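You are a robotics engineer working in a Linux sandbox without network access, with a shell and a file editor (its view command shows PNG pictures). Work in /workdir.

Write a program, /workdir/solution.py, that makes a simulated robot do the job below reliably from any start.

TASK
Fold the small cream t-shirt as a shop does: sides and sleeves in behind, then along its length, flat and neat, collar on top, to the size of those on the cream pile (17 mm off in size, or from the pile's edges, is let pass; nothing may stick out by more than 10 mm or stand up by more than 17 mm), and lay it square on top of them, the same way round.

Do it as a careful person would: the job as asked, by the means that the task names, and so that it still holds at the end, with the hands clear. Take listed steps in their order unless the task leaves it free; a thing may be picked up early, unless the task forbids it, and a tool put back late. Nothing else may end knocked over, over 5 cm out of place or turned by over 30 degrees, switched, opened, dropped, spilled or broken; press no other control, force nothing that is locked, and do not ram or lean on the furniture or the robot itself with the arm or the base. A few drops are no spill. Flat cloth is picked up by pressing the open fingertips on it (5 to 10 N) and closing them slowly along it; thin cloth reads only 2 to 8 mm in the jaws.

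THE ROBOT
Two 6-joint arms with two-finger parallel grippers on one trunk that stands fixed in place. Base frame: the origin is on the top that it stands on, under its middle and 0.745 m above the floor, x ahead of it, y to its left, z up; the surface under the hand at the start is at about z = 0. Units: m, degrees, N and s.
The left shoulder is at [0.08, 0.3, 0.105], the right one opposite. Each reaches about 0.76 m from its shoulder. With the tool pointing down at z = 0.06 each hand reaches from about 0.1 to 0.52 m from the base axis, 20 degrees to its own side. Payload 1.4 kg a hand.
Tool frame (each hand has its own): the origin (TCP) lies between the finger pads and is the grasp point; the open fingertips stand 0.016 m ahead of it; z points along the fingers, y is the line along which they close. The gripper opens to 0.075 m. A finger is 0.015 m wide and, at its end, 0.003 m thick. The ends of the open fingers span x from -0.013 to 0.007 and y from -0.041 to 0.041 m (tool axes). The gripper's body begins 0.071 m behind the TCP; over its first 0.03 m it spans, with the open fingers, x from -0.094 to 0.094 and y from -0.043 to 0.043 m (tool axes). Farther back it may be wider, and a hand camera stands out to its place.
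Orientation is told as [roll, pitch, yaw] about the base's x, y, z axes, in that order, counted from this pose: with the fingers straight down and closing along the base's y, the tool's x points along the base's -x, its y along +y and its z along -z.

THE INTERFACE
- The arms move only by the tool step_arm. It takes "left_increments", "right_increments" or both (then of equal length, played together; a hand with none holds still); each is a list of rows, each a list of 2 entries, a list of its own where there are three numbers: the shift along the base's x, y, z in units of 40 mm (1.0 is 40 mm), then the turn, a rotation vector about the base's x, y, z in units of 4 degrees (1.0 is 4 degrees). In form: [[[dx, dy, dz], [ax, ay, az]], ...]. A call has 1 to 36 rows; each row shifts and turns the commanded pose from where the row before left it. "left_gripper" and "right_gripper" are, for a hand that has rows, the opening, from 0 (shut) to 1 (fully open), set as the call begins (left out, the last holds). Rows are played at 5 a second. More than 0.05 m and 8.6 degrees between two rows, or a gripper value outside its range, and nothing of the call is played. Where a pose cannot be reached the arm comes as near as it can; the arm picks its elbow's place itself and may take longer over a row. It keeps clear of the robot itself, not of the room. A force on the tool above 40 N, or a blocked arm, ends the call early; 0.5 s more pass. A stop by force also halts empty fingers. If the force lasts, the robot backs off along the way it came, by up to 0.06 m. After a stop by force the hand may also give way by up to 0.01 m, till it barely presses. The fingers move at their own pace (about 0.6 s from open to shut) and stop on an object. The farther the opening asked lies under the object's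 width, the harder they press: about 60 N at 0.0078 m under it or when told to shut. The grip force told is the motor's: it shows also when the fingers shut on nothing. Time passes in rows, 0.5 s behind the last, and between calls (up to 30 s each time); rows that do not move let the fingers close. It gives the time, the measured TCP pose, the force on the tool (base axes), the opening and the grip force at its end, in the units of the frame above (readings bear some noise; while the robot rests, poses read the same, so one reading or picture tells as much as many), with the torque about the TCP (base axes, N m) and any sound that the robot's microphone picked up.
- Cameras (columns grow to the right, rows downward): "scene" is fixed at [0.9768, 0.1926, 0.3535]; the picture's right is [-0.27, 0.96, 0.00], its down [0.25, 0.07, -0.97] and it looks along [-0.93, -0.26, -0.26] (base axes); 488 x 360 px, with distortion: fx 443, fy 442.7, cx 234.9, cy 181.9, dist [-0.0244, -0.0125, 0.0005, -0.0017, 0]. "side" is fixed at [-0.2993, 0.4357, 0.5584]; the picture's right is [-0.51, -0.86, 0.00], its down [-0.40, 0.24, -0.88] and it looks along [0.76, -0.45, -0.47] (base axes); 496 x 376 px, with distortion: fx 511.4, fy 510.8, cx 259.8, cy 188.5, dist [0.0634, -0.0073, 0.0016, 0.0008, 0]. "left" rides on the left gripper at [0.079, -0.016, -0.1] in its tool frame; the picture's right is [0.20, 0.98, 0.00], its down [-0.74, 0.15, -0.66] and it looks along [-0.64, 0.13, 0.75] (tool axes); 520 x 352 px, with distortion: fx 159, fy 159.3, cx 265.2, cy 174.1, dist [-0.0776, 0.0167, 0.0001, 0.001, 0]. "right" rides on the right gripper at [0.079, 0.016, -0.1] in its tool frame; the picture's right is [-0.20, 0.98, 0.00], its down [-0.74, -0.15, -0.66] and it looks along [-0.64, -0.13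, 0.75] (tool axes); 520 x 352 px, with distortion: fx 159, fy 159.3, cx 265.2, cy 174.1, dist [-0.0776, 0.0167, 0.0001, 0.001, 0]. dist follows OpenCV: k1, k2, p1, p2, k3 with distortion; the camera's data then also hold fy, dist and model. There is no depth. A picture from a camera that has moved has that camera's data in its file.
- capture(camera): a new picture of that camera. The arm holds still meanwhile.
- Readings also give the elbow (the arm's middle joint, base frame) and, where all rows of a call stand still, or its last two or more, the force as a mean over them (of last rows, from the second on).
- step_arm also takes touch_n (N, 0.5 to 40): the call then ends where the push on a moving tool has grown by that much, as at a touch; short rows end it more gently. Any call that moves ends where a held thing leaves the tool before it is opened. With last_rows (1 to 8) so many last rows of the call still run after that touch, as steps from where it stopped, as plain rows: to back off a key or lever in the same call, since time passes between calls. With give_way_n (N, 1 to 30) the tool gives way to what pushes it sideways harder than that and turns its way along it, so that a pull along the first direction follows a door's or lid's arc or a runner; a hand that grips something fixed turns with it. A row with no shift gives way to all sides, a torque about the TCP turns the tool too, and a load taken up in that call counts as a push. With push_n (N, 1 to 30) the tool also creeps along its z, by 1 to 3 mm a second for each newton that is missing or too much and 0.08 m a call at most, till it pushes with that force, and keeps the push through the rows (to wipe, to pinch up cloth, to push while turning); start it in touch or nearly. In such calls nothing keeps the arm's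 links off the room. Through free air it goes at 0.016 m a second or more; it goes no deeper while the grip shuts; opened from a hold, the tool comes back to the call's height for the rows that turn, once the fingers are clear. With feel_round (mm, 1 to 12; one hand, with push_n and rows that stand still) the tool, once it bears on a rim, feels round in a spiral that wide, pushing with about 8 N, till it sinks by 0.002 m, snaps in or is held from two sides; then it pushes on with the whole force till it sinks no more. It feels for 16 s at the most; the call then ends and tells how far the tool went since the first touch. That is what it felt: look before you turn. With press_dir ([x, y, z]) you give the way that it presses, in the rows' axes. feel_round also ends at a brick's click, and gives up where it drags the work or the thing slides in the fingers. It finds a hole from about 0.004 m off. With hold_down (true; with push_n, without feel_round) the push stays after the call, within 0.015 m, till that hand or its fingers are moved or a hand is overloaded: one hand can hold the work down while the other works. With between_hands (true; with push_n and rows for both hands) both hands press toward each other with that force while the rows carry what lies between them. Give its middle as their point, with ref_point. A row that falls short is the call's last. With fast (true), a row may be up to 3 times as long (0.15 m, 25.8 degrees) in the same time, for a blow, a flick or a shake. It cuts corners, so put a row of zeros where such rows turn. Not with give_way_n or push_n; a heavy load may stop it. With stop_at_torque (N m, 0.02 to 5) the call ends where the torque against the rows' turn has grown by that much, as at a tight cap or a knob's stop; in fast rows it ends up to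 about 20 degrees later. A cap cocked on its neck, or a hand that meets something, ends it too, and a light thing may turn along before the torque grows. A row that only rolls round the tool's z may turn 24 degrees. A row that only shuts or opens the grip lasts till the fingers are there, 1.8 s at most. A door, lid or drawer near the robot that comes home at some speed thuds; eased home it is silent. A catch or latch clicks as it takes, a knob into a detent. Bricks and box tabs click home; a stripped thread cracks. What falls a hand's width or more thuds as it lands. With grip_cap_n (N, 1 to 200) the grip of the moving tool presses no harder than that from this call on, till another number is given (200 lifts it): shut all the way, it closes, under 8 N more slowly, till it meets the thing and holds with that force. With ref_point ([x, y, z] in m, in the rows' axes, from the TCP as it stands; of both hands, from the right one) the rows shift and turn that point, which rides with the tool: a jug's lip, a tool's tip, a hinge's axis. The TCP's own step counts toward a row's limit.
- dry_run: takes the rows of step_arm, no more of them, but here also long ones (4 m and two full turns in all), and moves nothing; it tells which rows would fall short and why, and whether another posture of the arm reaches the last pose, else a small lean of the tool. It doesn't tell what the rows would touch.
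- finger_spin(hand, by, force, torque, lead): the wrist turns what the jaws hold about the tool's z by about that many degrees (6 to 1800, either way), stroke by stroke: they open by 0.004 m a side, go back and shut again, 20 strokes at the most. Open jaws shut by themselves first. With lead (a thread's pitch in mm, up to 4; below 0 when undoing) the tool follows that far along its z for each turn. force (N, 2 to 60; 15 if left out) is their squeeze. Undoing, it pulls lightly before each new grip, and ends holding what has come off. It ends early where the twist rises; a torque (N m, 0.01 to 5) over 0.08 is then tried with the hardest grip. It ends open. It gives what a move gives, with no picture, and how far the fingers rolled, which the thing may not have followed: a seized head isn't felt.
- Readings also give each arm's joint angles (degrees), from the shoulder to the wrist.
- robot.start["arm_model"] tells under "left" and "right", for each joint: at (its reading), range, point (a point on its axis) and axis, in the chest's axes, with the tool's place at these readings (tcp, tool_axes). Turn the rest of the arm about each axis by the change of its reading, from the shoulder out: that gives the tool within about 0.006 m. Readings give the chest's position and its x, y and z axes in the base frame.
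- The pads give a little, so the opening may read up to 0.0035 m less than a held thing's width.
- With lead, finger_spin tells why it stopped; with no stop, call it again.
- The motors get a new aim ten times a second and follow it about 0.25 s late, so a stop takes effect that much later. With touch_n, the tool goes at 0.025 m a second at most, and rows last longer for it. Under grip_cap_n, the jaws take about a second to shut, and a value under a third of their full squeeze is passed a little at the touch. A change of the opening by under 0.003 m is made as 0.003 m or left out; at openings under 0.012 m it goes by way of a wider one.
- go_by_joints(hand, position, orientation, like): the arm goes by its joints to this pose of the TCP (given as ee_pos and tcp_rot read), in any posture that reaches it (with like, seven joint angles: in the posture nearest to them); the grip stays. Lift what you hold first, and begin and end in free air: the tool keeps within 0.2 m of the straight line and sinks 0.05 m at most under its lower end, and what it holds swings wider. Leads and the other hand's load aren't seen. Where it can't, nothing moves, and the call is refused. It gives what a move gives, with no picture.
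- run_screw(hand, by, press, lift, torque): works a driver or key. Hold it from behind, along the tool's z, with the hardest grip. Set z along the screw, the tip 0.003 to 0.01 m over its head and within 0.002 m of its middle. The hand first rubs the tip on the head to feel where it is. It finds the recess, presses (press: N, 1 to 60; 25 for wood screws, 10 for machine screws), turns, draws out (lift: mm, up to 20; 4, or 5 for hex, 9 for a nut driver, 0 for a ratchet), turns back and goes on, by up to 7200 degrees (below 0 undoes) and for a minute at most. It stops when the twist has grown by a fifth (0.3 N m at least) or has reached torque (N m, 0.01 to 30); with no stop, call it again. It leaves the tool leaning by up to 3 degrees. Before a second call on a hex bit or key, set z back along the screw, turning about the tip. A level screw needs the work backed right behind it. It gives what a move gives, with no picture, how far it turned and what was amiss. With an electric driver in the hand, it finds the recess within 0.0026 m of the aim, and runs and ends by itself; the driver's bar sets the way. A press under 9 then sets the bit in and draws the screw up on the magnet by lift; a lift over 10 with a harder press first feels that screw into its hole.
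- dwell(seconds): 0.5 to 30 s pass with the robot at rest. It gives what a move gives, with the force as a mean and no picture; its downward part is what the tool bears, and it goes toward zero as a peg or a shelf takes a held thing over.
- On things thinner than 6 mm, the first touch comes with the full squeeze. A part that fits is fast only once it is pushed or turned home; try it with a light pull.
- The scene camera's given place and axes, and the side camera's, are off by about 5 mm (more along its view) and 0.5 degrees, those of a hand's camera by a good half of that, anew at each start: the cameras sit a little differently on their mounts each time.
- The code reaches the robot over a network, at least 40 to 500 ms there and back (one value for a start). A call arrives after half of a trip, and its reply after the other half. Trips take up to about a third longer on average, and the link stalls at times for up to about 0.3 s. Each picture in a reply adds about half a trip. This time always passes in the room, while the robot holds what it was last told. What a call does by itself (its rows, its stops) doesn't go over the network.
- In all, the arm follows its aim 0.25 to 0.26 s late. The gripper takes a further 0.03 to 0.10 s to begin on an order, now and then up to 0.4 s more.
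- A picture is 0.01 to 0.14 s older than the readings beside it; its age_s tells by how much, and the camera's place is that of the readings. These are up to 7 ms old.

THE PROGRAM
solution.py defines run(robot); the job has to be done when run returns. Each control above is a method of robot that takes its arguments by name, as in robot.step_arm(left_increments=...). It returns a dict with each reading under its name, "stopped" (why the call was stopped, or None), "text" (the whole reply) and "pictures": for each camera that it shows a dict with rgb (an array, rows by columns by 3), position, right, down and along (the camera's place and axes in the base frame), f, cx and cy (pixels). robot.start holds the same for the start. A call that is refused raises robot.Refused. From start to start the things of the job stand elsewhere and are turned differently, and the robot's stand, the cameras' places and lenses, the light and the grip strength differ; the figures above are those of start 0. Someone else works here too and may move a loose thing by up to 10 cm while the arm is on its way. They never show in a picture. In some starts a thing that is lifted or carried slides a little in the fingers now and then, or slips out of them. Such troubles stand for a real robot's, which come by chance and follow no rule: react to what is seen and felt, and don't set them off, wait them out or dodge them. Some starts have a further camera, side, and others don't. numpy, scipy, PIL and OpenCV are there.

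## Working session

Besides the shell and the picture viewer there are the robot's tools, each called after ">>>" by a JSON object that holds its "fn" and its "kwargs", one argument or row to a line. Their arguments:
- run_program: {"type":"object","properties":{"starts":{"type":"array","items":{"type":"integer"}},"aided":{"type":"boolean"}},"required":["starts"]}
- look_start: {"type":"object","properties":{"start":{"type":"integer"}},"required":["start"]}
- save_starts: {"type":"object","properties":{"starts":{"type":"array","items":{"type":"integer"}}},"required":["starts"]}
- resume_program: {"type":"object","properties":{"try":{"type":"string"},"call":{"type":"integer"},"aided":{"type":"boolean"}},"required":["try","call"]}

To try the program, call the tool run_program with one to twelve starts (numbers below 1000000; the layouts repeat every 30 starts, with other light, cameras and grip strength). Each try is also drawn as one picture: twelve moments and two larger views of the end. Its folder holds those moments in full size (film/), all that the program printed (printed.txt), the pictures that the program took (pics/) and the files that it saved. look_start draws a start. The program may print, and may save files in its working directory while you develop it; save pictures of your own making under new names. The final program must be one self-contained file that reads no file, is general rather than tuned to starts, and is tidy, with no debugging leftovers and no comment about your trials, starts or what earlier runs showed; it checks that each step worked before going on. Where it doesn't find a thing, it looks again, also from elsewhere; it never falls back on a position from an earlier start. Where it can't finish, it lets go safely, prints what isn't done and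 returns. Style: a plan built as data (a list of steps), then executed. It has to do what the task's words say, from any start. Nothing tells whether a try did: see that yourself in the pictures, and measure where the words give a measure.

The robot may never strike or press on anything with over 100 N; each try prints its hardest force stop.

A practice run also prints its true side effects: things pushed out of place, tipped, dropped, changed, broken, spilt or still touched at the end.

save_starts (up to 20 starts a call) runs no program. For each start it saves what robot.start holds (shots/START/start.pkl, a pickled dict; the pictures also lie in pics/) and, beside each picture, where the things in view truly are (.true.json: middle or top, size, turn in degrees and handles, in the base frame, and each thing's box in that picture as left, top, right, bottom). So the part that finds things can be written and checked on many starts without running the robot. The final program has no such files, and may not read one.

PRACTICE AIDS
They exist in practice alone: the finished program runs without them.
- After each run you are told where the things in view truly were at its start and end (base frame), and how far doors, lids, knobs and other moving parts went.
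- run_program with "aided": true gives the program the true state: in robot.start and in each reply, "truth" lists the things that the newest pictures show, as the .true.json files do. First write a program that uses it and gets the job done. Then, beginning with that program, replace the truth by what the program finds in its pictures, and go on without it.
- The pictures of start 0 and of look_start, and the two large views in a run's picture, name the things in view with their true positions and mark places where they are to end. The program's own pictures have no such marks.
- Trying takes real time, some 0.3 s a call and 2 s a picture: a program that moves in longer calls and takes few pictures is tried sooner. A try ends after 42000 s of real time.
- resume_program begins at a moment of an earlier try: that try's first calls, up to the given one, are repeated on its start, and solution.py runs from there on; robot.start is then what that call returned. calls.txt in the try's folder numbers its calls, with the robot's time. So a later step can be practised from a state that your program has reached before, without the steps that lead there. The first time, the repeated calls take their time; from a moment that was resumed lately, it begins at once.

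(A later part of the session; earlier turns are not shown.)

```bash
cd /workdir && sed -n 520,860p src/p3.py; cat /tmp/a.py
```

```text
    def glide(self, ways):
        """Take the fingertips through the places in ways, turning as little as can be. A hand with no way stays."""
        waypoints = [{} for _ in next(iter(ways.values()))]
        for side, tip, (_, tool) in zip(SIDES, self.tips(), self.poses()):
            aims = [(TOOL_Z, axis, tool[:, 2] @ axis, 0.15) for axis in np.eye(3)] + [(TOOL_Y, tool[:, 0], 0.0, 0.1)]
            for waypoint, place in zip(waypoints, ways.get(side, itertools.repeat(tip))):
                waypoint[side] = Goal(FINGERTIP, place, 0.003, aims)
        self.rig.follow(self.planner.solve(waypoints, np.array([self.rig.q] * len(waypoints)))[0], speed=0.08)

    def let_go(self, fold, spots):
        """Open a little at these spots and draw the fingers off the cloth, outward and up."""
        self.rig.hold(3, list(spots), opening=fold.RELEASE)
        self.glide({side: [tip + back * fold.way_out(tool[:, 2]) + out * spots[side].outward + rise * UP
                           for back, out, rise in fold.RETREAT]
                    for side, tip, (_, tool) in zip(SIDES, self.tips(), self.poses()) if side in spots})

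    def let_go_in_turn(self, fold, spots):
        """The first hand lets go and then holds the cloth down, so that the second does not draw it along."""
        first, second = spots
        place = self.tips()[SIDES.index(first)]
        self.let_go(fold, {first: spots[first]})
        self.glide({first: [place + 0.06 * UP, place + 0.02 * UP]})
        self.press(self.GLIDE, {first: 0.0}, 9)
        self.let_go(fold, {second: spots[second]})
        self.rig.rise(0.02, [first])
        self.glide({first: [place + 0.06 * UP]})

    def bear_on(self, side, spots, opening, strokes=()):
        """Press one hand's parted fingertips down on each spot, and make the strokes there.

        The other hand stands aside. Returns how far the fingertips slid at the last spot.
        """
        def way(spot, *heights):
            goals = [grip_goal(spot.place + height * UP, *spot[1:], level=0.03) for height in heights]
            self.planner.wariness = 0.01
            return [{**self.ASIDE, side: goal} for goal in goals]

        def go(waypoints):
            path = self.planner.solve(waypoints, np.array([self.rig.q] * len(waypoints)))[0]
            return self.rig.follow(path, speed=0.12)

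        k, slid = SIDES.index(side), np.zeros(3)
        self.travel(self.planner.best(way(spots[0], 0.1), near=self.rig.q)[0][0], opening=opening)
        for spot in spots:
            if go(way(spot, 0.08, 0.018)):
                self.press(self.PRESSES[0], {side: 0.0}, 5)
                before = self.tips()[k]
                for force, shift, gap in strokes:
                    self.press(force, {side: shift}, int(np.linalg.norm(shift) / 0.006) + 2, opening=gap)
                self.rig.rise(0.02, [side])
                slid = (self.tips()[k] - before) * [1, 1, 0]
            go(way(spot._replace(place=spot.place + slid), 0.085))
            if self.rig.gaps[k] > opening + 0.005:
                self.rig.hold(1, [side], opening=opening)
        return slid

    def give_up(self):
        """Set down whatever is held, open, and draw up clear."""
        holding = self.rig.gaps < 0.015
        if holding.any():
            drop = max(self.tips()[holding, 2].min() - 0.02, 0.001)
            self.rig.play({side: [[-drop / 8 * UP, np.zeros(3)]] * 8 for side in SIDES}, touch_n=5.0)
        self.rig.hold(4, opening=0.04)
        self.rig.rise(np.clip(0.15 - self.tips()[:, 2].min(), 0.003, 0.13))


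# ----------------------------------------------------------------------- job

class Job:
    """The steps of the job."""

    # Where the cameras look from at each try: ahead, height, and two pairs of places to the side.
    VANTAGES = ((0.34, 0.33, ((0.3, -0.08), (0.08, -0.3))),
                (0.42, 0.3, ((0.34, -0.02), (0.02, -0.34))),
                (0.27, 0.36, ((0.24, -0.14), (0.14, -0.24))))
    # The line to which the first fold is drawn, so that both hands reach the second.
    EDGE, SLOPE = 0.05, -0.15
    # Where the ridge that carrying leaves is spread out, and where the fold is pressed, from the pile's middle.
    SPREADS = ((0.045, 0.0), (-0.045, 0.0), (-0.045, 0.045), (0.045, 0.045))
    PATS = ((0.043, 0.088), (-0.043, 0.088))
    LET_PASS = 0.017

    def __init__(self, robot):
        self.hands = Hands(robot)
        self.world, self.planner = self.hands.world, self.hands.planner
        self.shirt, self.packet, self.pile = self.world.things
        self.work = self.shirt
        self.room = 0.0
        self.clearances = itertools.count(0.11, 0.02)

    def keep_clear_of_pile(self):
        """The pile is an obstacle, and on its side the room goes on only as far as the table was seen to."""
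        reach = max(self.room, Planner.ROOM, np.abs(self.pile.outline()[:, 1]).max() + 0.04)
        self.planner.pile = self.pile
        self.planner.bounds = [-Planner.ROOM, reach] if self.pile.values[1] > 0 else [-reach, Planner.ROOM]

    def expect(self, thing, values, spread):
        """Tell the estimate anew what the first of the thing's values should be."""
        self.world.forget(self.world.slots[thing][:len(values)], values, spread)

    def survey(self):
        hands, work, pile = self.hands, self.work, self.pile
        for ahead, height, pairs in self.VANTAGES:
            views = []
            for pair in pairs:
                views += hands.look_from({side: look_goal(np.array([ahead, y, 0.0]), height, TOOL_X)
                                          for side, y in zip(SIDES, pair)})
            self.expect(work, search(work, views), Shirt.SPREAD[:3])
            hands.fit(views, [work])
            self.expect(pile, search(pile, views, avoid=work.lay(work.PRINT, 0.0)), Pile.SPREAD[:3])
            self.keep_clear_of_pile()
            near, far = self.pile.near_and_far
            views = dict(zip(SIDES, hands.look_from({near: look_goal(pile.lay([0, 0], 0.0), 0.27, pile.across),
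                                                     far: look_goal(work.lay(work.PRINT, 0.0), 0.22, work.across)})))
            if hands.fit(views.values(), [work, pile]).all():
                if not work.found:
                    self.shirt.print_image = self.shirt.print_in(views[far])
                work.found = pile.found = True
                self.room = room_beyond(pile, views[near])
                self.keep_clear_of_pile()
                return
        raise Failed("the shirt or the pile was not found as it should lie")

    def look_over_work(self):
        """Look at the shirt from both sides, and see that it lies as it should. Returns the views."""
        work = self.work
        left = 0.1 * work.across * np.sign(work.across[1])
        views = self.hands.look_from({side: look_goal(work.middle, 0.29, work.along, sign * left)
                                      for side, sign in zip(SIDES, (1, -1))})
        if not self.hands.fit(views, [work])[0]:
            raise Setback("the shirt does not lie as it should")
        return views

    def fold_side(self, next_to_pile):
        hands, shirt, toward = self.hands, self.shirt, np.sign(self.pile.values[1])
        side = int(np.sign(shirt.across[1]) * toward) if next_to_pile else -shirt.folded[0]
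        edge = (toward * min(self.EDGE, np.abs(self.pile.outline()[:, 1]).min() - 0.07), toward * self.SLOPE)
        folds = [SideFold(shirt, side, order, edge if next_to_pile else None) for order in (SIDES, SIDES[::-1])]
        ways, costs = zip(*[self.planner.best(fold.whole_way(), fold.TWIST) for fold in folds])
        choice = np.argmin([cost + Planner.stretch_cost(way[0]) for way, cost in zip(ways, costs)])
        fold = folds[choice]
        pressed, held, postures = hands.pinch(fold, ways[choice])
        hands.carry(fold, held, postures, fold.LEGS)
        ends = fold.ends(held)
        hands.let_go(fold, ends)
        self.expect_side_fold(fold, pressed, ends)

    def expect_side_fold(self, fold, pressed, ends):
        """The edge should run through the places that were pressed, and these should lie where they were let go."""
        shirt = self.shirt
        flat = shirt.own(np.array([pressed[hand].place for hand in fold.hands]))
        places = [ends[hand].place + (fold.OPENING / 2 - 0.003) * ends[hand].outward for hand in fold.hands]
        way, own_way = places[1] - places[0], flat[1] - flat[0]
        angle = np.arctan2(way[1], way[0]) - np.arctan2(own_way[0], own_way[1])
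        origin = places[0] - shirt.lay(flat[0], 0.0, (0.0, 0.0, angle))
        shirt.folded.append(fold.side)
        values = np.r_[origin[:2], angle, 0, 0, 0, 0.003 * len(shirt.folded), shirt.values[7:]]
        line = np.polyfit(flat[:, 1], fold.side * flat[:, 0], 1)
        values[Shirt.EDGE[fold.side]] = *np.polyval(line, [0, Shirt.LENGTH]), 0.0
        self.expect(shirt, values, [0.015, 0.015, 0.04, 0.006, 0.015, 0.04, 0.003, *[0.008, 0.008, 0.005] * 2, 0.003])
        shirt.retrace()

    def fold_across(self, fold):
        """Make a fold across the strip. Returns how far it drew the collar along."""
        hands, self.planner.apart = self.hands, fold.APART
        pressed, held, postures = hands.pinch(fold, self.planner.best(fold.whole_way(), fold.TWIST)[0])
        lead = (pressed["left"].place + pressed["right"].place) / 2 - self.shirt.midway(0.02)
        postures = hands.carry(fold, held, postures, fold.LEGS)
        for leg in fold.STEERED_LEGS:
            self.steer(fold, held, lead)
            postures = hands.carry(fold, held, postures, [leg])
        hands.let_go(fold, held)
        self.planner.apart = 0.0
        return fold.shift(held)

    def steer(self, fold, held, lead):
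        """Look how the collar trails behind the hands, and swing these so that it comes in line with lead."""
        shirt, extent, points = self.shirt, self.shirt.extent, [spot.point for spot in held.values()]
        middle = self.hands.tips(points).mean(0)
        neck = middle - np.sqrt((fold.LINE - 0.015) ** 2 - middle[2] ** 2) * unit(lead)
        self.expect(shirt, np.r_[neck[:2], shirt.values[2]], [0.02, 0.02, 0.08])
        shirt.retrace(fold.TRAIN)
        if self.hands.look(shirt):
            left, right = self.hands.tips(points)
            stray = swing_between(lead, (left + right) / 2 - shirt.midway(0.02))
            swing = swing_between(held["left"].ridge, left - right) - stray
            fold.swing = np.clip(swing, -fold.MOST_SWING, fold.MOST_SWING)
        shirt.retrace(extent)

    def tuck_hem(self):
        shirt = self.shirt
        shift = self.fold_across(HemTuck(shirt))
        self.expect(shirt, np.r_[shirt.values[:2] + shift[:2], shirt.values[2:]],
                    [0.015, 0.015, 0.04, 0.005, 0.015, 0.02, 0.004, *[0.004, 0.004, 0.003] * 2, 0.004])
        shirt.retrace(HemTuck.LINE - 0.03)

    def check_hem(self):
        """Where the hem would lie if it had not gone under, the table's warmer colour must show."""
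        shirt, views = self.shirt, self.look_over_work()
        patch = np.array(list(itertools.product(np.linspace(-0.04, 0.04, 5), np.linspace(-0.01, 0.01, 3))))
        steps = np.array([view.from_above(view.warmth, shirt.warp(patch + [0, Shirt.LENGTH - 0.04], 0.0))
                          - view.from_above(view.warmth, shirt.warp(patch + [0, shirt.extent - 0.04], 0.02))
                          for view in views])
        if (steps < 0.1).sum() > (steps > 0.1).sum():
            raise Setback("the hem did not go under", steps_back=1)

    def fold_in_half(self):
        shirt = self.shirt
        middle, way = shirt.midway(-Packet.PATTERN[0, 1]), shirt.midway(HalfFold.LINE) - shirt.midway(0.02)
        middle += self.fold_across(HalfFold(shirt))
        self.expect(self.packet, np.r_[middle[:2], np.arctan2(way[1], way[0]), np.zeros(8)], Packet.SPREAD)
        self.work = self.packet
        self.work.found = True

    def draw(self, spot, shift):
        """Slide the packet over the table under the far hand's fingertips, and look where it has got to."""
        moved = self.hands.bear_on(self.pile.near_and_far[1], [spot], 0.07, [Stroke(Hands.GLIDE, shift)])
        self.expect(self.packet, self.packet.values[:3] + moved, [0.01, 0.015, 0.08])
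        self.look_over_work()

    def draw_ahead(self):
        """Where the pile is a long reach the far hand has to slant ahead, which it cannot do close to its foot."""
        packet, pile = self.packet, self.pile
        wrist, foot = pile.lay([-0.21 * pile.outer_side, 0.0], 0.0), self.world.arms[pile.near_and_far[1]].points[0]
        lack = np.interp(np.linalg.norm((wrist - foot)[:2]), (0.53, 0.63), (0.2, 0.33)) - packet.values[0]
        if lack > 0.025:
            self.draw(Spot(packet.lay([0, 0], 0.0), packet.along, packet.across), -(lack + 0.02) * packet.along)

    def make_room(self):
        """Draw the packet aside till a hand has room between it and the pile; more room each time it is asked."""
        packet, clearance = self.packet, next(self.clearances)
        for _ in range(4):
            side = -np.sign(packet.across[1] * self.pile.values[1])
            edge = packet.lay([(-side * packet.half_width(along), along) for along in (-0.07, 0.0, 0.07)], 0.0)
            lack = clearance - self.pile.distance(edge).min()
            if lack <= 0:
                return
            # Close to the robot it is drawn ahead as well, away from the far arm's foot.
            shift = (lack + 0.024) * (side * packet.across + [packet.values[0] < 0.3, 0, 0])
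            self.draw(Spot(packet.lay([side * 0.052, -0.012], 0.0), packet.across, packet.along), shift)
        raise Failed("the folded shirt could not be drawn clear of the pile")

    def lay_on_pile(self):
        hands, pile, fold = self.hands, self.pile, Transfer(self.packet, self.pile)
        postures = self.planner.best(fold.whole_way(), fold.TWIST, spins=[0])[0]
        # A look from the very postures in which the shirt will be laid down shows where the hands truly are there.
        for posture in postures[-5:-3]:
            hands.travel(posture, opening=FULL_GAP)
            if not hands.look(pile):
                raise Setback("the pile is not where it was")
        held, postures = hands.scoop(fold, postures)
        postures = hands.carry(fold, held, postures, fold.LEGS_THERE)
        if not self.pile_in_place():
            hands.put_back(fold, held)
            raise Setback("the pile is not where it was")
        hands.carry(fold, held, postures, fold.LEGS_DOWN)
        near, far = self.pile.near_and_far
        beyond = pile.outer_side * pile.across
        hands.let_go_in_turn(fold, {far: held[far]._replace(outward=-beyond),
                                    near: held[near]._replace(outward=beyond)})
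        self.expect(self.packet, np.r_[pile.values[:3], pile.top, self.packet.values[4:]], Packet.SPREAD)

    def pile_in_place(self):
        """Look past the shirt that hangs between the hands. False if the pile's outline is plainly not there."""
        view = self.hands.rig.view(self.pile.near_and_far[0])
        middle = self.hands.tips().mean(0) - 0.03 * UP
        balls = [np.r_[middle + along * self.pile.along, 0.09] for along in (-0.05, 0.05)]
        view.obstacles = np.vstack([view.obstacles, balls])
        return not self.world.observe(view, [self.pile], learn=False)[0] < 0.3

    def smooth_out(self):
        """The fingertips part as they press, so that the pile is not drawn along."""
        pile = self.pile
        spots = [Spot(place, pile.across, pile.along) for place in pile.lay(self.SPREADS, pile.top)]
        strokes = [Stroke(Hands.PRESSES[0], 0.003 * pile.along, gap) for gap in (0.055, 0.065, FULL_GAP)]
        self.hands.bear_on(pile.near_and_far[0], spots, 0.045, strokes)

    def press_flat(self):
        spots = [Spot(place, self.pile.along, self.pile.across) for place in self.pile.lay(self.PATS, self.pile.top)]
        self.hands.bear_on(self.pile.near_and_far[0], spots, 0.048)

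    def check_result(self):
        """Outlines of one colour are easily taken for each other, so the print must be in its place as well."""
        packet, pile, views = self.packet, self.pile, []
        for shift in np.outer((0.09, -0.09), pile.along):
            views += self.hands.look_from({pile.near_and_far[0]: look_goal(packet.middle, 0.3, pile.along, shift)})
        if not self.hands.fit(views, [packet])[0]:
            raise Failed("the shirt does not lie on the pile as it should")
        edges, ink = pile.own(packet.outline()), pile.own(packet.print_place(views))
        strays = [edges.max(0) - pile.SIZE / 2, edges.min(0) + pile.SIZE / 2, ink - packet.INK]
        errors = {"off in size": np.abs(np.ptp(packet.shape(), axis=0) - pile.SIZE).max(),
                  "off the pile's edges": np.abs(strays).max(),
                  "thicker than the others": packet.greatest_thickness(views) - pile.THICKNESS}
        verdict = "The shirt lies folded on the pile" if max(errors.values()) <= self.LET_PASS else "Not done as asked"
        print("%s: it is %s." % (verdict, ", ".join("%.0f mm %s" % (1000 * mm, name) for name, mm in errors.items())))


Step = namedtuple("Step", "name action arguments", defaults=[{}])

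PLAN = [
    Step("find the shirt and the pile", Job.survey),
    Step("fold the side next to the pile in behind", Job.fold_side, {"next_to_pile": True}),
    Step("check the first side", Job.look_over_work),
    Step("fold the other side in behind", Job.fold_side, {"next_to_pile": False}),
    Step("check the second side", Job.look_over_work),
    Step("turn the hem in behind", Job.tuck_hem),
    Step("check the hem", Job.check_hem),
    Step("fold the shirt in half along its length", Job.fold_in_half),
    Step("check the fold", Job.look_over_work),
    Step("draw it within reach of both hands", Job.draw_ahead),
    Step("make room beside it", Job.make_room),
    Step("lay it on the pile", Job.lay_on_pile),
    Step("smooth it out", Job.smooth_out),
    Step("press the fold flat", Job.press_flat),
    Step("check how it lies", Job.check_result),
]
MOST_SETBACKS = 4


def run(robot):
    job, index, setbacks, lost = Job(robot), 0, 0, False
    while index < len(PLAN):
        try:
            if lost:
                job.survey()
            PLAN[index].action(job, **PLAN[index].arguments)
            index, lost = index + 1, False
        except (Failed, robot.Refused) as trouble:
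            if not isinstance(trouble, Setback) or setbacks == MOST_SETBACKS:
                with contextlib.suppress(robot.Refused):
                    job.hands.give_up()
                print("Stopped: %s. Not done: %s." % (trouble, "; ".join(step.name for step in PLAN[index:])))
                return
            index, setbacks, lost = index - trouble.steps_back, setbacks + 1, True
import sys,json; sys.path.insert(0,'/workdir'); from hang5 import *
for n in map(int,sys.argv[1:]):
    class R: start=pickle.load(open('shots/%d/start.pkl'%n,'rb'))
    import glob
    T=[x for f in glob.glob('shots/%d/pics/*.true.json'%n) for x in json.load(open(f))['things']]; s=[x for x in T if 'neck' in x][0]; p=max([x for x in T if 'folded' in x['name']],key=lambda x:x['centre'][2])
    J=Job(R); W=J.world; w=np.mean(s['own_corners'][:2],0)-s['neck']; J.expect(J.shirt,[*s['neck'][:2],np.arctan2(w[1],w[0])],[.01]*3); J.expect(J.pile,[*p['centre'][:2],np.radians(p['yaw']+270)],[.01]*3); J.room=.475; J.keep_clear_of_pile()
    shirt=J.shirt; toward=np.sign(J.pile.values[1]); side=int(np.sign(shirt.across[1])*toward); edge=(toward*min(J.EDGE,np.abs(J.pile.outline()[:,1]).min()-.07),toward*J.SLOPE); o=[]
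    for order in (SIDES,SIDES[::-1]):
        f=SideFold(shirt,side,order,edge); q,c=J.planner.best(f.whole_way(),f.TWIST); o.append((c,Planner.stretch_cost(q[0])))
    print(n,*['%.0f+%.0f'%x for x in o],'CHANGED'*int(np.argmin([a for a,b in o])!=np.argmin([a+b for a,b in o])),end=' | ')
```

```bash
cd /workdir && cat src/p2.py
```

```text
# -------------------------------------------------------------------- vision

class View:
    """A hand camera's picture, with its lens and its place."""

    FINGER_END = [(0.008, -0.001, 0.019), (0.008, 0.005, 0.019), (-0.014, -0.001, 0.019), (0.008, 0.01, -0.02),
                  (-0.03, -0.001, -0.02), (0.008, -0.001, -0.02)]
    FINGER_ROOT = FINGER_END[3:] + [(0.008, 0.03, -0.05), (0.0, 0.035, -0.075), (0.0, 0.0, -0.075), (-0.07, 0.0, -0.07)]
    BODY = [(x, y, z) for x in (0.0, -0.09) for y in (-0.05, 0.05) for z in (-0.056, -0.11)]

    def __init__(self, picture, side, q, tcp, tool, gap):
        self.side, self.q, self.tcp, self.tool, self.gap = side, q, tcp, tool, gap
        self.lens = picture
        self.read_axes = np.column_stack([picture[name] for name in ("right", "down", "along")])
        self.read_place = np.array(picture["position"], float)
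        self.axes, self.place = self.read_axes, self.read_place
        logs = np.log(cv2.GaussianBlur(picture["rgb"].astype(np.float32), (0, 0), 0.8) + 4)
        self.light = logs[..., 1].copy()
        self.warmth = logs[..., 0] - logs[..., 2]
        self.purple = logs[..., 2] - 1.5 * logs[..., 1] + 0.5 * logs[..., 0]
        self.clear = np.ones(self.light.shape, np.float32)
        hulls = [np.array(self.BODY)] + [(np.array(hull) + [0, gap / 2, 0]) * [1, sign, 1]
                                         for hull in (self.FINGER_END, self.FINGER_ROOT) for sign in (1, -1)]
        for hull in hulls:
            cv2.fillConvexPoly(self.clear, cv2.convexHull(self.project(tcp + hull @ tool.T).astype(np.int32)), 0)
        self.clear = cv2.erode(self.clear, np.ones((7, 7)), borderValue=0)
        self.obstacles, self.moves = np.zeros((0, 4)), None

    def project(self, points):
        local = (points - self.place) @ self.axes
        depth = np.maximum(local[..., 2], 1e-3)
        x, y = local[..., 0] / depth, local[..., 1] / depth
        k1, k2, p1, p2, _ = self.lens["dist"]
        r2 = np.minimum(x * x + y * y, 6.0)
        gain = 1 + k1 * r2 + k2 * r2 * r2
        column = self.lens["f"] * (x * gain + 2 * p1 * x * y + p2 * r2 * (1 + 2 * x * x / (x * x + y * y + 1e-9)))
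        row = self.lens["fy"] * (y * gain + 2 * p2 * x * y + p1 * r2 * (1 + 2 * y * y / (x * x + y * y + 1e-9)))
        return np.clip(np.stack([column + self.lens["cx"], row + self.lens["cy"]], -1), -3000, 3000)

    def slopes(self, points):
        """How the pixel of each point moves with the point: (points, 2, 3)."""
        return np.stack([self.project(points + 1e-4 * axis) - self.project(points) for axis in np.eye(3)], -1) / 1e-4

    def sample(self, image, pixels):
        """The image at these pixels; NaN outside the picture and on the hand."""
        at = [pixels[..., 1], pixels[..., 0]]
        clear = map_coordinates(self.clear, at, order=0) > 0
        return np.where(clear, map_coordinates(image, at, order=1), np.nan)

    def hidden(self, points):
        """Which points lie behind the obstacles, each a ball's middle and radius."""
        rays, offsets = unit(points - self.place), self.obstacles[:, :3] - self.place
        ahead = rays @ offsets.T
        aside = np.sqrt(np.maximum((offsets ** 2).sum(-1) - ahead ** 2, 0))
        return ((ahead > 0) & (aside < self.obstacles[:, 3] + 0.005)).any(-1)

    def from_above(self, image, points):
        """The image laid out on a grid of points."""
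        return np.where(self.hidden(points), np.nan, self.sample(image, self.project(points)))

    def ink(self, points):
        """How surely each point of a grid shows the purple print."""
        purple = self.from_above(self.purple, points)
        return np.clip((purple - np.nanpercentile(purple, 70)) / 0.15 - 0.5, 0, 1)

    def lens_shift(self):
        """How far the camera sits off its given place in tool axes, going by the fingertips; None if unclear."""
        shifts = []
        for sign in (1, -1):
            end = self.tcp + self.tool @ [0.006, sign * (self.gap / 2 + 0.0015), 0.016]
            apex, root = self.project(np.array([end, end + self.tool @ [-0.002, sign * 0.001, -0.022]]))
            way = unit(apex - root)
            along, across = np.meshgrid(np.arange(-16, 9, 0.25), np.arange(-9, 9.1, 0.25), indexing="ij")
            pixels = apex + along[..., None] * way + across[..., None] * np.array([-way[1], way[0]])
            light = np.exp(map_coordinates(self.light, [pixels[..., 1], pixels[..., 0]], order=1))
            dark, bright = np.percentile(light[:16], 10), np.percentile(light[-16:], 10)
            finger = light < (dark + bright) / 2
            if bright < 1.6 * dark or finger[-4:].any():
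                return None
            finger &= along > along[finger].max() - 4
            if np.ptp(across[finger]) > 8:
                return None
            miss = pixels[finger].mean(0) + 1.5 * way - apex
            shifts.append(-np.linalg.pinv(self.slopes(end[None])[0]) @ miss)
        return self.tool.T @ np.mean(shifts, 0)


def trace(corners, step=0.009):
    """Points along a row of corners, each with the normal to the right of the way."""
    points, normals = [], []
    for first, second in zip(corners, corners[1:]):
        count = max(1, round(np.linalg.norm(second - first) / step))
        points += [first + (second - first) * (k + 0.5) / count for k in range(count)]
        normals += [unit(second - first)[::-1] * [1, -1]] * count
    return np.array(points), np.array(normals)


def both_halves(points, normals):
    return np.vstack([points, points * [-1, 1]]), np.vstack([normals, normals * [-1, 1]])


class Thing:
    """Something flat whose values begin with x, y and heading.

    Its own coordinates are (across, along); along runs from the collar toward the hem.
    """

    RELIEF = 0.0
    values, found = np.zeros(3), False

    @property
    def along(self):
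        return heading(self.values[2])

    @property
    def across(self):
        return np.cross(UP, self.along)

    def lay(self, flat, height, values=None):
        """Places in the room of points given in the thing's own coordinates."""
        x, y, angle = (self.values if values is None else values)[:3]
        flat, along = np.asarray(flat, float), heading(angle)
        places = [x, y, 0.0] + flat[..., :1] * np.cross(UP, along) + flat[..., 1:] * along
        return places + np.asarray(height)[..., None] * UP

    def own(self, places):
        offset = places - self.lay([0, 0], 0.0)
        return np.stack([offset @ self.across, offset @ self.along], -1)

    def facing(self, view):
        """The outline points that can be matched from the view's place."""
        return True

    def marks(self, view):
        """Points of the print in own coordinates, and the pixels where the view shows them."""
        return np.zeros((0, 2)), np.zeros((0, 2))


class Shirt(Thing):
    """The shirt. Further values: stretch, shear, bend, loft, three for each folded edge, and their thickness."""

    LENGTH, HALF_BODY, HALF_SPAN = 0.434, 0.1664, 0.256
    PATTERN = np.array([(0, 0.001), (0.03, -0.002), (0.054, -0.012), (0.066, -0.001), (0.135, 0.0275), (0.165, 0.042),
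                        (HALF_SPAN, 0.095), (0.202, 0.184), (0.166, 0.17), (HALF_BODY, LENGTH), (0, LENGTH)])
    PRINT = np.array([0.0, 0.15])
    PATCHES = np.array([(0, 0.122), (-0.034, 0.14), (0.034, 0.14), (-0.034, 0.172), (0.034, 0.172), (0, 0.16),
                        (0, 0.22)])
    HEIGHT, ROLL = 0.003, 0.006
    SPREAD = np.array([0.04, 0.04, 0.12] + [0.0003] * 4 + [0.008] * 6 + [0.003])
    EDGE = {1: slice(7, 10), -1: slice(10, 13)}

    def __init__(self):
        self.values = np.zeros(len(self.SPREAD))
        self.folded, self.print_image = [], None
        self.retrace()

    @property
    def middle(self):
        return self.lay([0, self.extent / 2], 0.0)

    def edge(self, side, along, values=None):
        """How far the folded edge on that side lies from the middle line."""
        top, hem, bulge = (self.values if values is None else values)[self.EDGE[side]]
        share = along / self.LENGTH
        return top + (hem - top) * share + 4 * bulge * share * (1 - share)

    def midway(self, along):
        """The place on the table midway between the folded edges."""
        return self.warp([(self.edge(1, along) - self.edge(-1, along)) / 2, along], 0.0)

    def retrace(self, extent=LENGTH):
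        """Trace the outline as it is with the sides that are folded, as far as extent from the neck."""
        flat, normals = both_halves(*trace(self.PATTERN))
        owner = np.zeros(len(flat))
        for side in self.folded:
            keep = side * flat[:, 0] < 0.078
            along = np.arange(0.025, self.LENGTH - 0.01, 0.009)
            flat = np.vstack([flat[keep], np.column_stack([0 * along, along])])
            normals = np.vstack([normals[keep], np.tile([side, 0], (len(along), 1))])
            owner = np.r_[owner[keep], np.full(len(along), side)]
        keep = flat[:, 1] <= extent
        self.extent, self.flat, self.normals, self.owner = extent, flat[keep], normals[keep], owner[keep]
        self.roughness = np.where(self.owner != 0, 0.003, 0.002 if self.folded else 0.0012)

    def warp(self, flat, height, values=None):
        values = self.values if values is None else values
        stretch, shear, bend = values[3:6]
        across, along = np.moveaxis(np.asarray(flat, float), -1, 0)
        middle = along - self.LENGTH / 2
        bent = [across + bend * middle ** 2, along + stretch * middle + across * (shear - 2 * bend * middle)]
        return self.lay(np.stack(bent, -1), height, values)

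    def outline(self, values=None, eye=UP):
        """Points of the outline; a folded edge is round, so its outline depends on where the eye is."""
        values = self.values if values is None else values
        flat, rolled = self.flat.copy(), self.owner != 0
        for side in self.folded:
            flat[self.owner == side, 0] = side * self.edge(side, flat[self.owner == side, 1], values)
        slant = np.arctan2(((flat - self.own(eye)) * self.normals).sum(-1), eye[2])
        flat += (rolled * self.ROLL * (np.cos(slant) - 1))[:, None] * self.normals
        loft = (slant > 0) * values[13]
        rolled_height = self.ROLL * (1 + np.sin(slant)) + loft
        plain_height = self.HEIGHT + 0.001 * len(self.folded) + 0.4 * loft
        return self.warp(flat, np.where(rolled, rolled_height, plain_height), values)

    def on_print(self, flat, values=None):
        return self.warp(flat, self.HEIGHT + (self.values if values is None else values)[6], values)

    def print_in(self, view):
        """The chest as the view shows it, one pixel to the millimetre."""
        grid = np.stack(np.meshgrid(np.arange(-80, 81), np.arange(75, 266)), -1) / 1000
        return view.from_above(view.light, self.on_print(grid)).astype(np.float32)

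    def marks(self, view):
        found, half, reach = [], 16, 9
        if self.print_image is not None:
            seen = self.print_in(view)
            for patch in self.PATCHES[self.PATCHES[:, 1] < self.extent]:
                column, row = np.round(patch * 1000).astype(int) + [80, -75]
                known, window = (image[row - size:row + size + 1, column - size:column + size + 1]
                                 for image, size in ((self.print_image, half), (seen, half + reach)))
                if np.isnan(known).any() or np.isnan(window).mean() > 0.1:
                    continue
                scores = cv2.matchTemplate(np.nan_to_num(window, nan=np.nanmedian(window)), known, cv2.TM_CCOEFF_NORMED)
                weights = np.maximum(scores - scores.max() + 0.04, 0)
                shift = np.array([(weights * index).sum() for index in np.indices(scores.shape)[::-1]]) / weights.sum()
                if scores.max() > 0.72 and np.abs(shift - reach).max() < reach - 1.5:
                    found.append((patch, view.project(self.on_print(patch + (shift - reach) / 1000))))
        return np.array(found).reshape(-1, 2, 2).transpose(1, 0, 2)


class Pile(Thing):
    """The top shirt of the pile. Further values: its height."""

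    SIZE, THICKNESS = np.array([0.189, 0.229]), 0.021
    PATTERN = np.array([(0, -0.102), (0.03, -0.104), (0.054, -0.111), (0.066, -0.103), (0.091, -0.095), (0.092, 0.1),
                        (0.08, 0.112), (0, 0.112)])
    PRINT = np.array([0.0, 0.048])
    HEIGHT = 0.029
    SPREAD = np.array([0.04, 0.04, 0.12, 0.002])

    def __init__(self):
        self.values = np.zeros(len(self.SPREAD))
        self.flat, self.normals = both_halves(*trace(self.PATTERN))
        self.roughness = np.full(len(self.flat), 0.003)

    @property
    def top(self):
        return self.HEIGHT + self.values[3] + 0.013

    @property
    def near_and_far(self):
        """The hand on the pile's side, and the other."""
        return SIDES[::1 if self.values[1] > 0 else -1]

    @property
    def outer_side(self):
        """Which way along across leads away from the robot's middle."""
        return np.sign(self.across[1] * self.values[1])

    def outline(self, values=None, eye=UP):
        return self.lay(self.flat, self.HEIGHT + (self.values if values is None else values)[3], values)

    def facing(self, view):
        """The edges behind which the camera sees the table and not the shirt below."""
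        return ((self.flat - self.own(view.place)) * self.normals).sum(-1) > 0.3 * (view.place[2] - self.HEIGHT)

    def distance(self, places):
        beyond = np.abs(self.own(places)) - self.SIZE / 2
        beyond = np.concatenate([beyond, places[..., 2:] - self.top], -1)
        return np.linalg.norm(np.maximum(beyond, 0), axis=-1) + np.minimum(beyond.max(-1), 0)


class Packet(Thing):
    """The shirt once it is folded. Further values: the height that it lies at, its thickness, and six of shape."""

    PATTERN = np.array([(0, -0.102), (0.03, -0.104), (0.054, -0.113), (0.066, -0.103), (0.091, -0.094), (0.086, 0.1),
                        (0.074, 0.113), (0, 0.113)])
    PRINT, INK = Pile.PRINT, np.array([0.0, 0.02])
    HEIGHT, RELIEF = 0.018, 1.0
    SPREAD = np.array([0.015, 0.015, 0.05, 0.0003, 0.15, 0.005, 0.005, 0.008, 0.003, 0.004, 0.007])

    def __init__(self):
        self.values = np.zeros(len(self.SPREAD))
        self.flat, self.normals = both_halves(*trace(self.PATTERN))
        self.roughness = np.full(len(self.flat), 0.0035)
        across, along = np.clip(self.flat / [0.08, 0.1], -1, 1).T
        side, none = np.sign(across) * (np.abs(across) > 0.85), 0 * along
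        # Width at the shoulders and at the fold, length, shear, one side longer, and the collar off the middle.
        self.shapes = np.array([(side * (1 - along) / 2, none), (side * (1 + along) / 2, none), (none, along / 2),
                                (along, across), (none, along * across), ((side == 0) & (along < 0), none)]).T
        self.thickness = np.interp(along, [-1.0, -0.5, 1.0], [0.012, 0.028, 0.034])

    @property
    def middle(self):
        return self.lay([0, 0], self.values[3] + self.HEIGHT)

    def shape(self, values=None):
        return self.flat + self.shapes @ (self.values if values is None else values)[5:]

    def half_width(self, along):
        return np.interp(along, [-0.1, 0.1], self.PATTERN[4:6, 0] + self.values[5:7])

    def outline(self, values=None, eye=UP):
        """Points of the outline: high up on the edges that the eye looks over, low down on those that it faces."""
        values = self.values if values is None else values
        slant = np.arctan2(((self.flat - self.own(eye)) * self.normals).sum(-1), eye[2])
        height = (1 + values[4]) * self.thickness * (0.5 + 0.35 * np.tanh(3 * slant))
        return self.lay(self.shape(values), values[3] + height, values)

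    def print_place(self, views):
        """The middle of the ink that both views show on top."""
        grid = np.stack(np.meshgrid(*[np.arange(-0.1, 0.1, 0.004)] * 2), -1) + self.PRINT
        places = self.lay(grid, self.values[3] + 0.028)
        ink = np.nan_to_num(np.fmin(*[view.ink(places) for view in views]))
        return np.average(places.reshape(-1, 3), 0, ink.ravel() + 1e-9)

    def greatest_thickness(self, views):
        """Each place of the print, which lies over the most layers, is at the height at which two views agree on it."""
        def pattern(view, height, aside):
            light = view.from_above(view.light, self.lay(grid + [aside, 0], self.values[3] + height))
            return np.nan_to_num(light - cv2.GaussianBlur(light, (9, 9), 2.0))

        def agreement(height, aside):
            first, second = pattern(views[0], height, aside), pattern(views[1], height, -aside)
            both, *each = (cv2.GaussianBlur(image, (0, 0), 5) for image in (first * second, first ** 2, second ** 2))
            return both / np.sqrt(np.prod(np.add(each, 5e-4), 0))

        grid = np.stack(np.meshgrid(np.arange(-0.06, 0.061, 0.002), np.arange(-0.044, 0.031, 0.002)), -1)
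        grid += self.own(self.print_place(views))
        heights, asides = np.arange(0.01, 0.07, 0.001), np.linspace(-0.003, 0.003, 9)
        scores = max((np.array([agreement(height, aside) for height in heights]) for aside in asides),
                     key=lambda scores: scores.max(0).mean())
        return np.percentile(heights[scores.argmax(0)][scores.max(0) >= np.median(scores.max(0))], 97)


def search(thing, views, avoid=None):
    """The x, y and heading at which the thing's outline and print best match the views.

    A thing that has been found before is sought only round about where it was. avoid is another thing's print.
    """
    cell = 0.005
    grid = np.stack(np.meshgrid(np.arange(-0.1, 0.9, cell), np.arange(-0.7, 0.7, cell), indexing="ij"), -1)
    places = np.concatenate([grid, np.full(grid.shape[:2] + (1,), thing.HEIGHT)], -1)
    layers = []
    for view in views:
        slope = np.stack(np.gradient(cv2.GaussianBlur(view.from_above(view.warmth, places), (5, 5), 1.0)), -1)
        slope /= np.maximum(np.linalg.norm(slope, axis=-1, keepdims=True), 0.06)
        layers.append(np.nan_to_num(np.dstack([slope, view.ink(places)])))
    evidence = cv2.GaussianBlur(np.sum(layers, 0), (0, 0), 1.5) * 3
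    evidence[..., :2] /= np.maximum(np.linalg.norm(evidence[..., :2], axis=-1, keepdims=True), 1)
    evidence[..., 2] = cv2.blur(np.minimum(evidence[..., 2], 1), (15, 15))
    if avoid is not None:
        evidence[np.linalg.norm(places - avoid, axis=-1) < 0.1, 2] = -1
    spectra = np.fft.rfft2(evidence, axes=(0, 1))
    flat = thing.own(thing.outline())
    best, allowed = (-np.inf, None), (grid[..., 0] > 0.05) & (np.abs(grid[..., 1]) < 0.55)
    if thing.found:
        allowed &= np.linalg.norm(grid - thing.values[:2], axis=-1) < 0.14
    for angle in np.radians(np.arange(0, 360, 4)):
        pose = (0.0, 0.0, angle)
        cells = np.round(thing.lay(np.vstack([flat, thing.PRINT]), 0.0, pose)[:, :2] / cell).astype(int)
        stencil = np.zeros(evidence.shape)
        stencil[cells[:-1, 0], cells[:-1, 1], :2] = thing.lay(thing.normals, 0.0, pose)[:, :2] / len(flat)
        stencil[cells[-1, 0], cells[-1, 1], 2] = 0.6
        scores = np.fft.irfft2((spectra * np.fft.rfft2(stencil, axes=(0, 1)).conj()).sum(-1), evidence.shape[:2])
        scores *= allowed
        if scores.max() > best[0]:
            best = (scores.max(), np.r_[grid[np.unravel_index(scores.argmax(), scores.shape)], angle])
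    return best[1]


def room_beyond(pile, view):
    """How far to the side the view shows the table going on beyond the pile, by the wood's warm colour."""
    sideways = np.arange(np.abs(pile.outline()[:, 1]).max() + 0.025, 0.7, 0.002)
    x, y = np.meshgrid(pile.values[0] + np.arange(-0.12, 0.12, 0.01), np.sign(pile.values[1]) * sideways)
    warmth = np.sort(np.nan_to_num(view.from_above(view.warmth, np.dstack([x, y, 0 * x])), nan=-1.0), axis=1)[:, -6]
    return sideways[np.argmax(warmth < np.median(warmth[:8]) - 0.2)]


class World:
    """Kalman estimate of the flaws in the arms' readings and of where the shirt and the pile are."""

    TWIST_SPREADS = [(0.018, 0.013)] + [(0.002, 0.002)] * 5 + [(0.005, 0.004)]
    ANGLE_SPREADS = np.radians([0.7, 1.7, 1.5, 2.7, 1.3, 2.0, 0.0])
    PASSING = np.radians(0.2)
    SHAKE = np.array([0.002] * 3 + [0.0006] * 3)
    MATCH = 0.5

    def __init__(self, arms):
        self.arms = dict(zip(SIDES, arms))
        self.things = self.shirt, self.packet, self.pile = Shirt(), Packet(), Pile()
        blocks = [self.flaw_covariance(arm) for arm in arms]
        blocks += [np.diag(spread ** 2) for spread in (Shirt.SPREAD, Packet.SPREAD, Pile.SPREAD, self.SHAKE)]
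        ends = np.cumsum([len(block) for block in blocks])
        names = (*SIDES, *self.things, "shake")
        self.slots = {name: np.arange(end - len(block), end) for name, end, block in zip(names, ends, blocks)}
        self.mean, self.cov = np.zeros(ends[-1]), block_diag(*blocks)
        self.last_q = {side: self.arms[side].rest for side in SIDES}
        self.random = np.random.default_rng(0)

    def flaw_covariance(self, arm):
        blocks = []
        for axis, angle, (tilt, shift) in zip([*arm.axes, UP], self.ANGLE_SPREADS, self.TWIST_SPREADS):
            blocks += [tilt ** 2 * np.eye(3) + angle ** 2 * np.outer(axis, axis), shift ** 2 * np.eye(3)]
        return block_diag(*blocks, self.PASSING ** 2 * np.eye(6))

    def adopt(self, mean):
        self.mean = mean
        for thing in self.things:
            thing.values = mean[self.slots[thing]]

    def forget(self, slots, values, spread):
        """Set these values anew, unrelated to all else."""
        self.cov[slots, :] = self.cov[:, slots] = 0
        self.cov[slots, slots] = np.square(spread)
        self.mean[slots] = values
        self.adopt(self.mean)

    def true_arm(self, side, nudge=0.0):
        return self.arms[side].flawed(self.mean[self.slots[side]] + nudge)

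    def correction(self, side, q):
        """The turn and shift that take the hand from where it is read to where it truly is."""
        read, true = self.arms[side].chain(q), self.true_arm(side).chain(q)
        rot = true[1] @ read[1].T
        return rot, true[0] - rot @ read[0]

    def camera_moves(self, view):
        """How the view's camera turns and shifts with the state: (6, state)."""
        tcp, tool = self.true_arm(view.side).chain(view.q)[:2]
        slots, moves = self.slots[view.side], np.zeros((6, len(self.mean)))
        for slot, nudge in zip(slots, 1e-5 * np.eye(len(slots))):
            moved, turned = self.true_arm(view.side, nudge).chain(view.q)[:2]
            swing = turn_between(tool, turned)
            moves[:, slot] = np.r_[swing, moved - tcp + np.cross(swing, view.place - tcp)] / 1e-5
        moves[:, self.slots["shake"]] = np.eye(6)
        return moves

    def drift(self, side, q):
        """Let the passing errors fade by how far the arm has moved."""
        kept = 0.97 * np.exp(-np.linalg.norm(q - self.last_q[side]) / 0.8)
        slots = self.slots[side][-6:]
        self.mean[slots] *= kept
        self.cov[slots, :] *= kept
        self.cov[:, slots] *= kept
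        self.cov[slots, slots] += (1 - kept ** 2) * self.PASSING ** 2
        self.last_q[side] = q

    def touch(self, side, q, points, height, spread):
        """Take in that the lowest of these points of the tool is at that height."""
        def lowest(nudge):
            tcp, tool = self.true_arm(side, nudge).chain(q)[:2]
            return tcp[2] + (points @ tool[2]).min()

        self.drift(side, q)
        slots, row = self.slots[side], np.zeros(len(self.mean))
        row[slots] = [(lowest(nudge) - lowest(0.0)) / 1e-5 for nudge in 1e-5 * np.eye(len(slots))]
        gain = self.cov @ row / (row @ self.cov @ row + spread ** 2)
        self.adopt(self.mean + gain * (height - lowest(0.0)))
        self.cov = self.cov - np.outer(gain, row @ self.cov)

    def settle(self, view):
        """Put the view's camera where the estimate has it."""
        rot, shift = self.correction(view.side, view.q)
        shake = self.mean[self.slots["shake"]]
        view.axes = turn(shake[:3]) @ rot @ view.read_axes
        view.place = rot @ view.read_place + shift + shake[3:]

    def sensitivity(self, view, thing, locate):
        """The pixels of the points locate(values), their slopes, and how they move with the state."""
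        points = locate(thing.values)
        moves = np.zeros(points.shape + (len(self.mean),))
        for slot, nudge in zip(self.slots[thing], 1e-5 * np.eye(len(thing.values))):
            moves[..., slot] = (locate(thing.values + nudge) - points) / 1e-5
        moves -= np.cross(np.eye(3), points[:, None] - view.place).transpose(0, 2, 1) @ view.moves[:3] + view.moves[3:]
        slopes = view.slopes(points)
        return view.project(points), slopes, slopes @ moves

    def edges(self, view, thing, offsets):
        """For the outline points in view: the step in colour at offsets across the edge, and how the edge moves."""
        pixels, slopes, moves = self.sensitivity(view, thing, lambda values: thing.outline(values, view.place))
        outward = thing.normals[:, :1] * thing.across + thing.normals[:, 1:] * thing.along
        tangent = np.einsum("nij,nj->ni", slopes, np.cross(UP, outward))
        normal = unit(tangent[:, ::-1] * [1, -1] + 1e-9)
        scale = np.einsum("ni,nij,nj->n", normal, slopes, outward)
        normal *= np.sign(scale)[:, None]
        outer, inner = (view.sample(view.warmth, pixels[:, None] + (offsets[:, None] + side) * normal[:, None])
                        for side in (1.5, -1.5))
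        steps = outer - inner
        seen = ~np.isnan(steps[:, np.abs(offsets) <= 2]).any(1) & thing.facing(view) & ~view.hidden(thing.outline())
        seen &= np.abs(scale) > 120
        upward = np.einsum("ni,ni->n", normal, slopes[..., 2])
        noise = 1.6 * np.hypot(0.45, np.hypot(scale, thing.RELIEF * upward) * thing.roughness)
        return np.nan_to_num(steps[seen]), np.einsum("ni,nij->nj", normal, moves)[seen], noise[seen], seen

    def rough_fit(self, view, things):
        """Move the estimate to the best of many drawn guesses, narrowing the draw round by round."""
        offsets = np.arange(-40.0, 41.0)
        steps, moves = map(np.vstack, zip(*[self.edges(view, thing, offsets)[:2] for thing in things]))
        if len(steps) < 10:
            return
        root = np.linalg.cholesky(self.cov + 1e-12 * np.eye(len(self.cov)))
        basis = np.linalg.svd(moves @ root, full_matrices=False)[2][:9].T
        moves, centre, spread = moves @ root @ basis, np.zeros(9), 1.3 * np.eye(9)
        for blur in (4.0, 3.0, 2.0, 1.5, 1.0):
            response = cv2.GaussianBlur(np.clip(steps, 0, 0.3), (0, 1), blur) * blur
            draws = centre + self.random.standard_normal((2500, 9)) @ spread.T
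            where = np.clip(np.round(draws @ moves.T).astype(int) + 40, 0, 80)
            scores = response[np.arange(len(steps)), where].sum(1) - 0.05 * (draws ** 2).sum(1)
            elite = draws[np.argsort(scores)[-60:]]
            centre, spread = elite[-20:].mean(0), np.linalg.cholesky(1.5 * np.cov(elite.T) + 1e-6 * np.eye(9))
        self.adopt(self.mean + root @ basis @ centre)

    def observe(self, view, things, learn=True):
        """Fit the view to the things. Returns, for each, the share of its outline in view that was matched."""
        self.drift(view.side, view.q)
        self.forget(self.slots["shake"], 0.0, self.SHAKE)
        prior, information = self.mean.copy(), np.linalg.inv(self.cov + 1e-12 * np.eye(len(self.cov)))
        self.settle(view)
        view.moves = self.camera_moves(view)
        self.rough_fit(view, things)
        for reach in (7, 5, 4, 4):
            self.settle(view)
            offsets = np.arange(-reach, reach + 0.1, 0.25)
            rows, misses, shares = [], [], []
            for thing in things:
                steps, moves, noise, _ = self.edges(view, thing, offsets)
                peaks = steps.max(1, initial=0)
                weights = np.maximum(steps - 0.65 * peaks[:, None], 0) + 1e-9
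                miss, found = weights @ offsets / weights.sum(1) / noise, peaks > 0.1
                rows.append((moves / noise[:, None])[found])
                misses.append(miss[found])
                shares.append((found & (np.abs(miss) < 1.3)).sum() / len(miss) if len(miss) >= 12 else np.nan)
                flat, shown = thing.marks(view)
                if len(flat):
                    pixels, slopes, moves = self.sensitivity(view, thing, lambda values: thing.on_print(flat, values))
                    noise = np.hypot(0.4, 0.001 * np.linalg.norm(slopes, axis=-1))
                    rows.append((moves / noise[..., None]).reshape(-1, len(prior)))
                    misses.append(((shown - pixels) / noise).ravel())
            rows, misses, step = np.vstack(rows), np.concatenate(misses), np.zeros(len(prior))
            for _ in range(4):
                weighted = rows.T / (1 + (misses - rows @ step) ** 2)
                pull = weighted @ misses + information @ (prior - self.mean)
                step = np.linalg.solve(information + weighted @ rows, pull)
            self.adopt(self.mean + step)
        self.settle(view)
        if not learn or any(share < self.MATCH for share in shares):
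            self.adopt(prior)
        else:
            self.cov = np.linalg.inv(information + weighted @ rows)
        return shares
```

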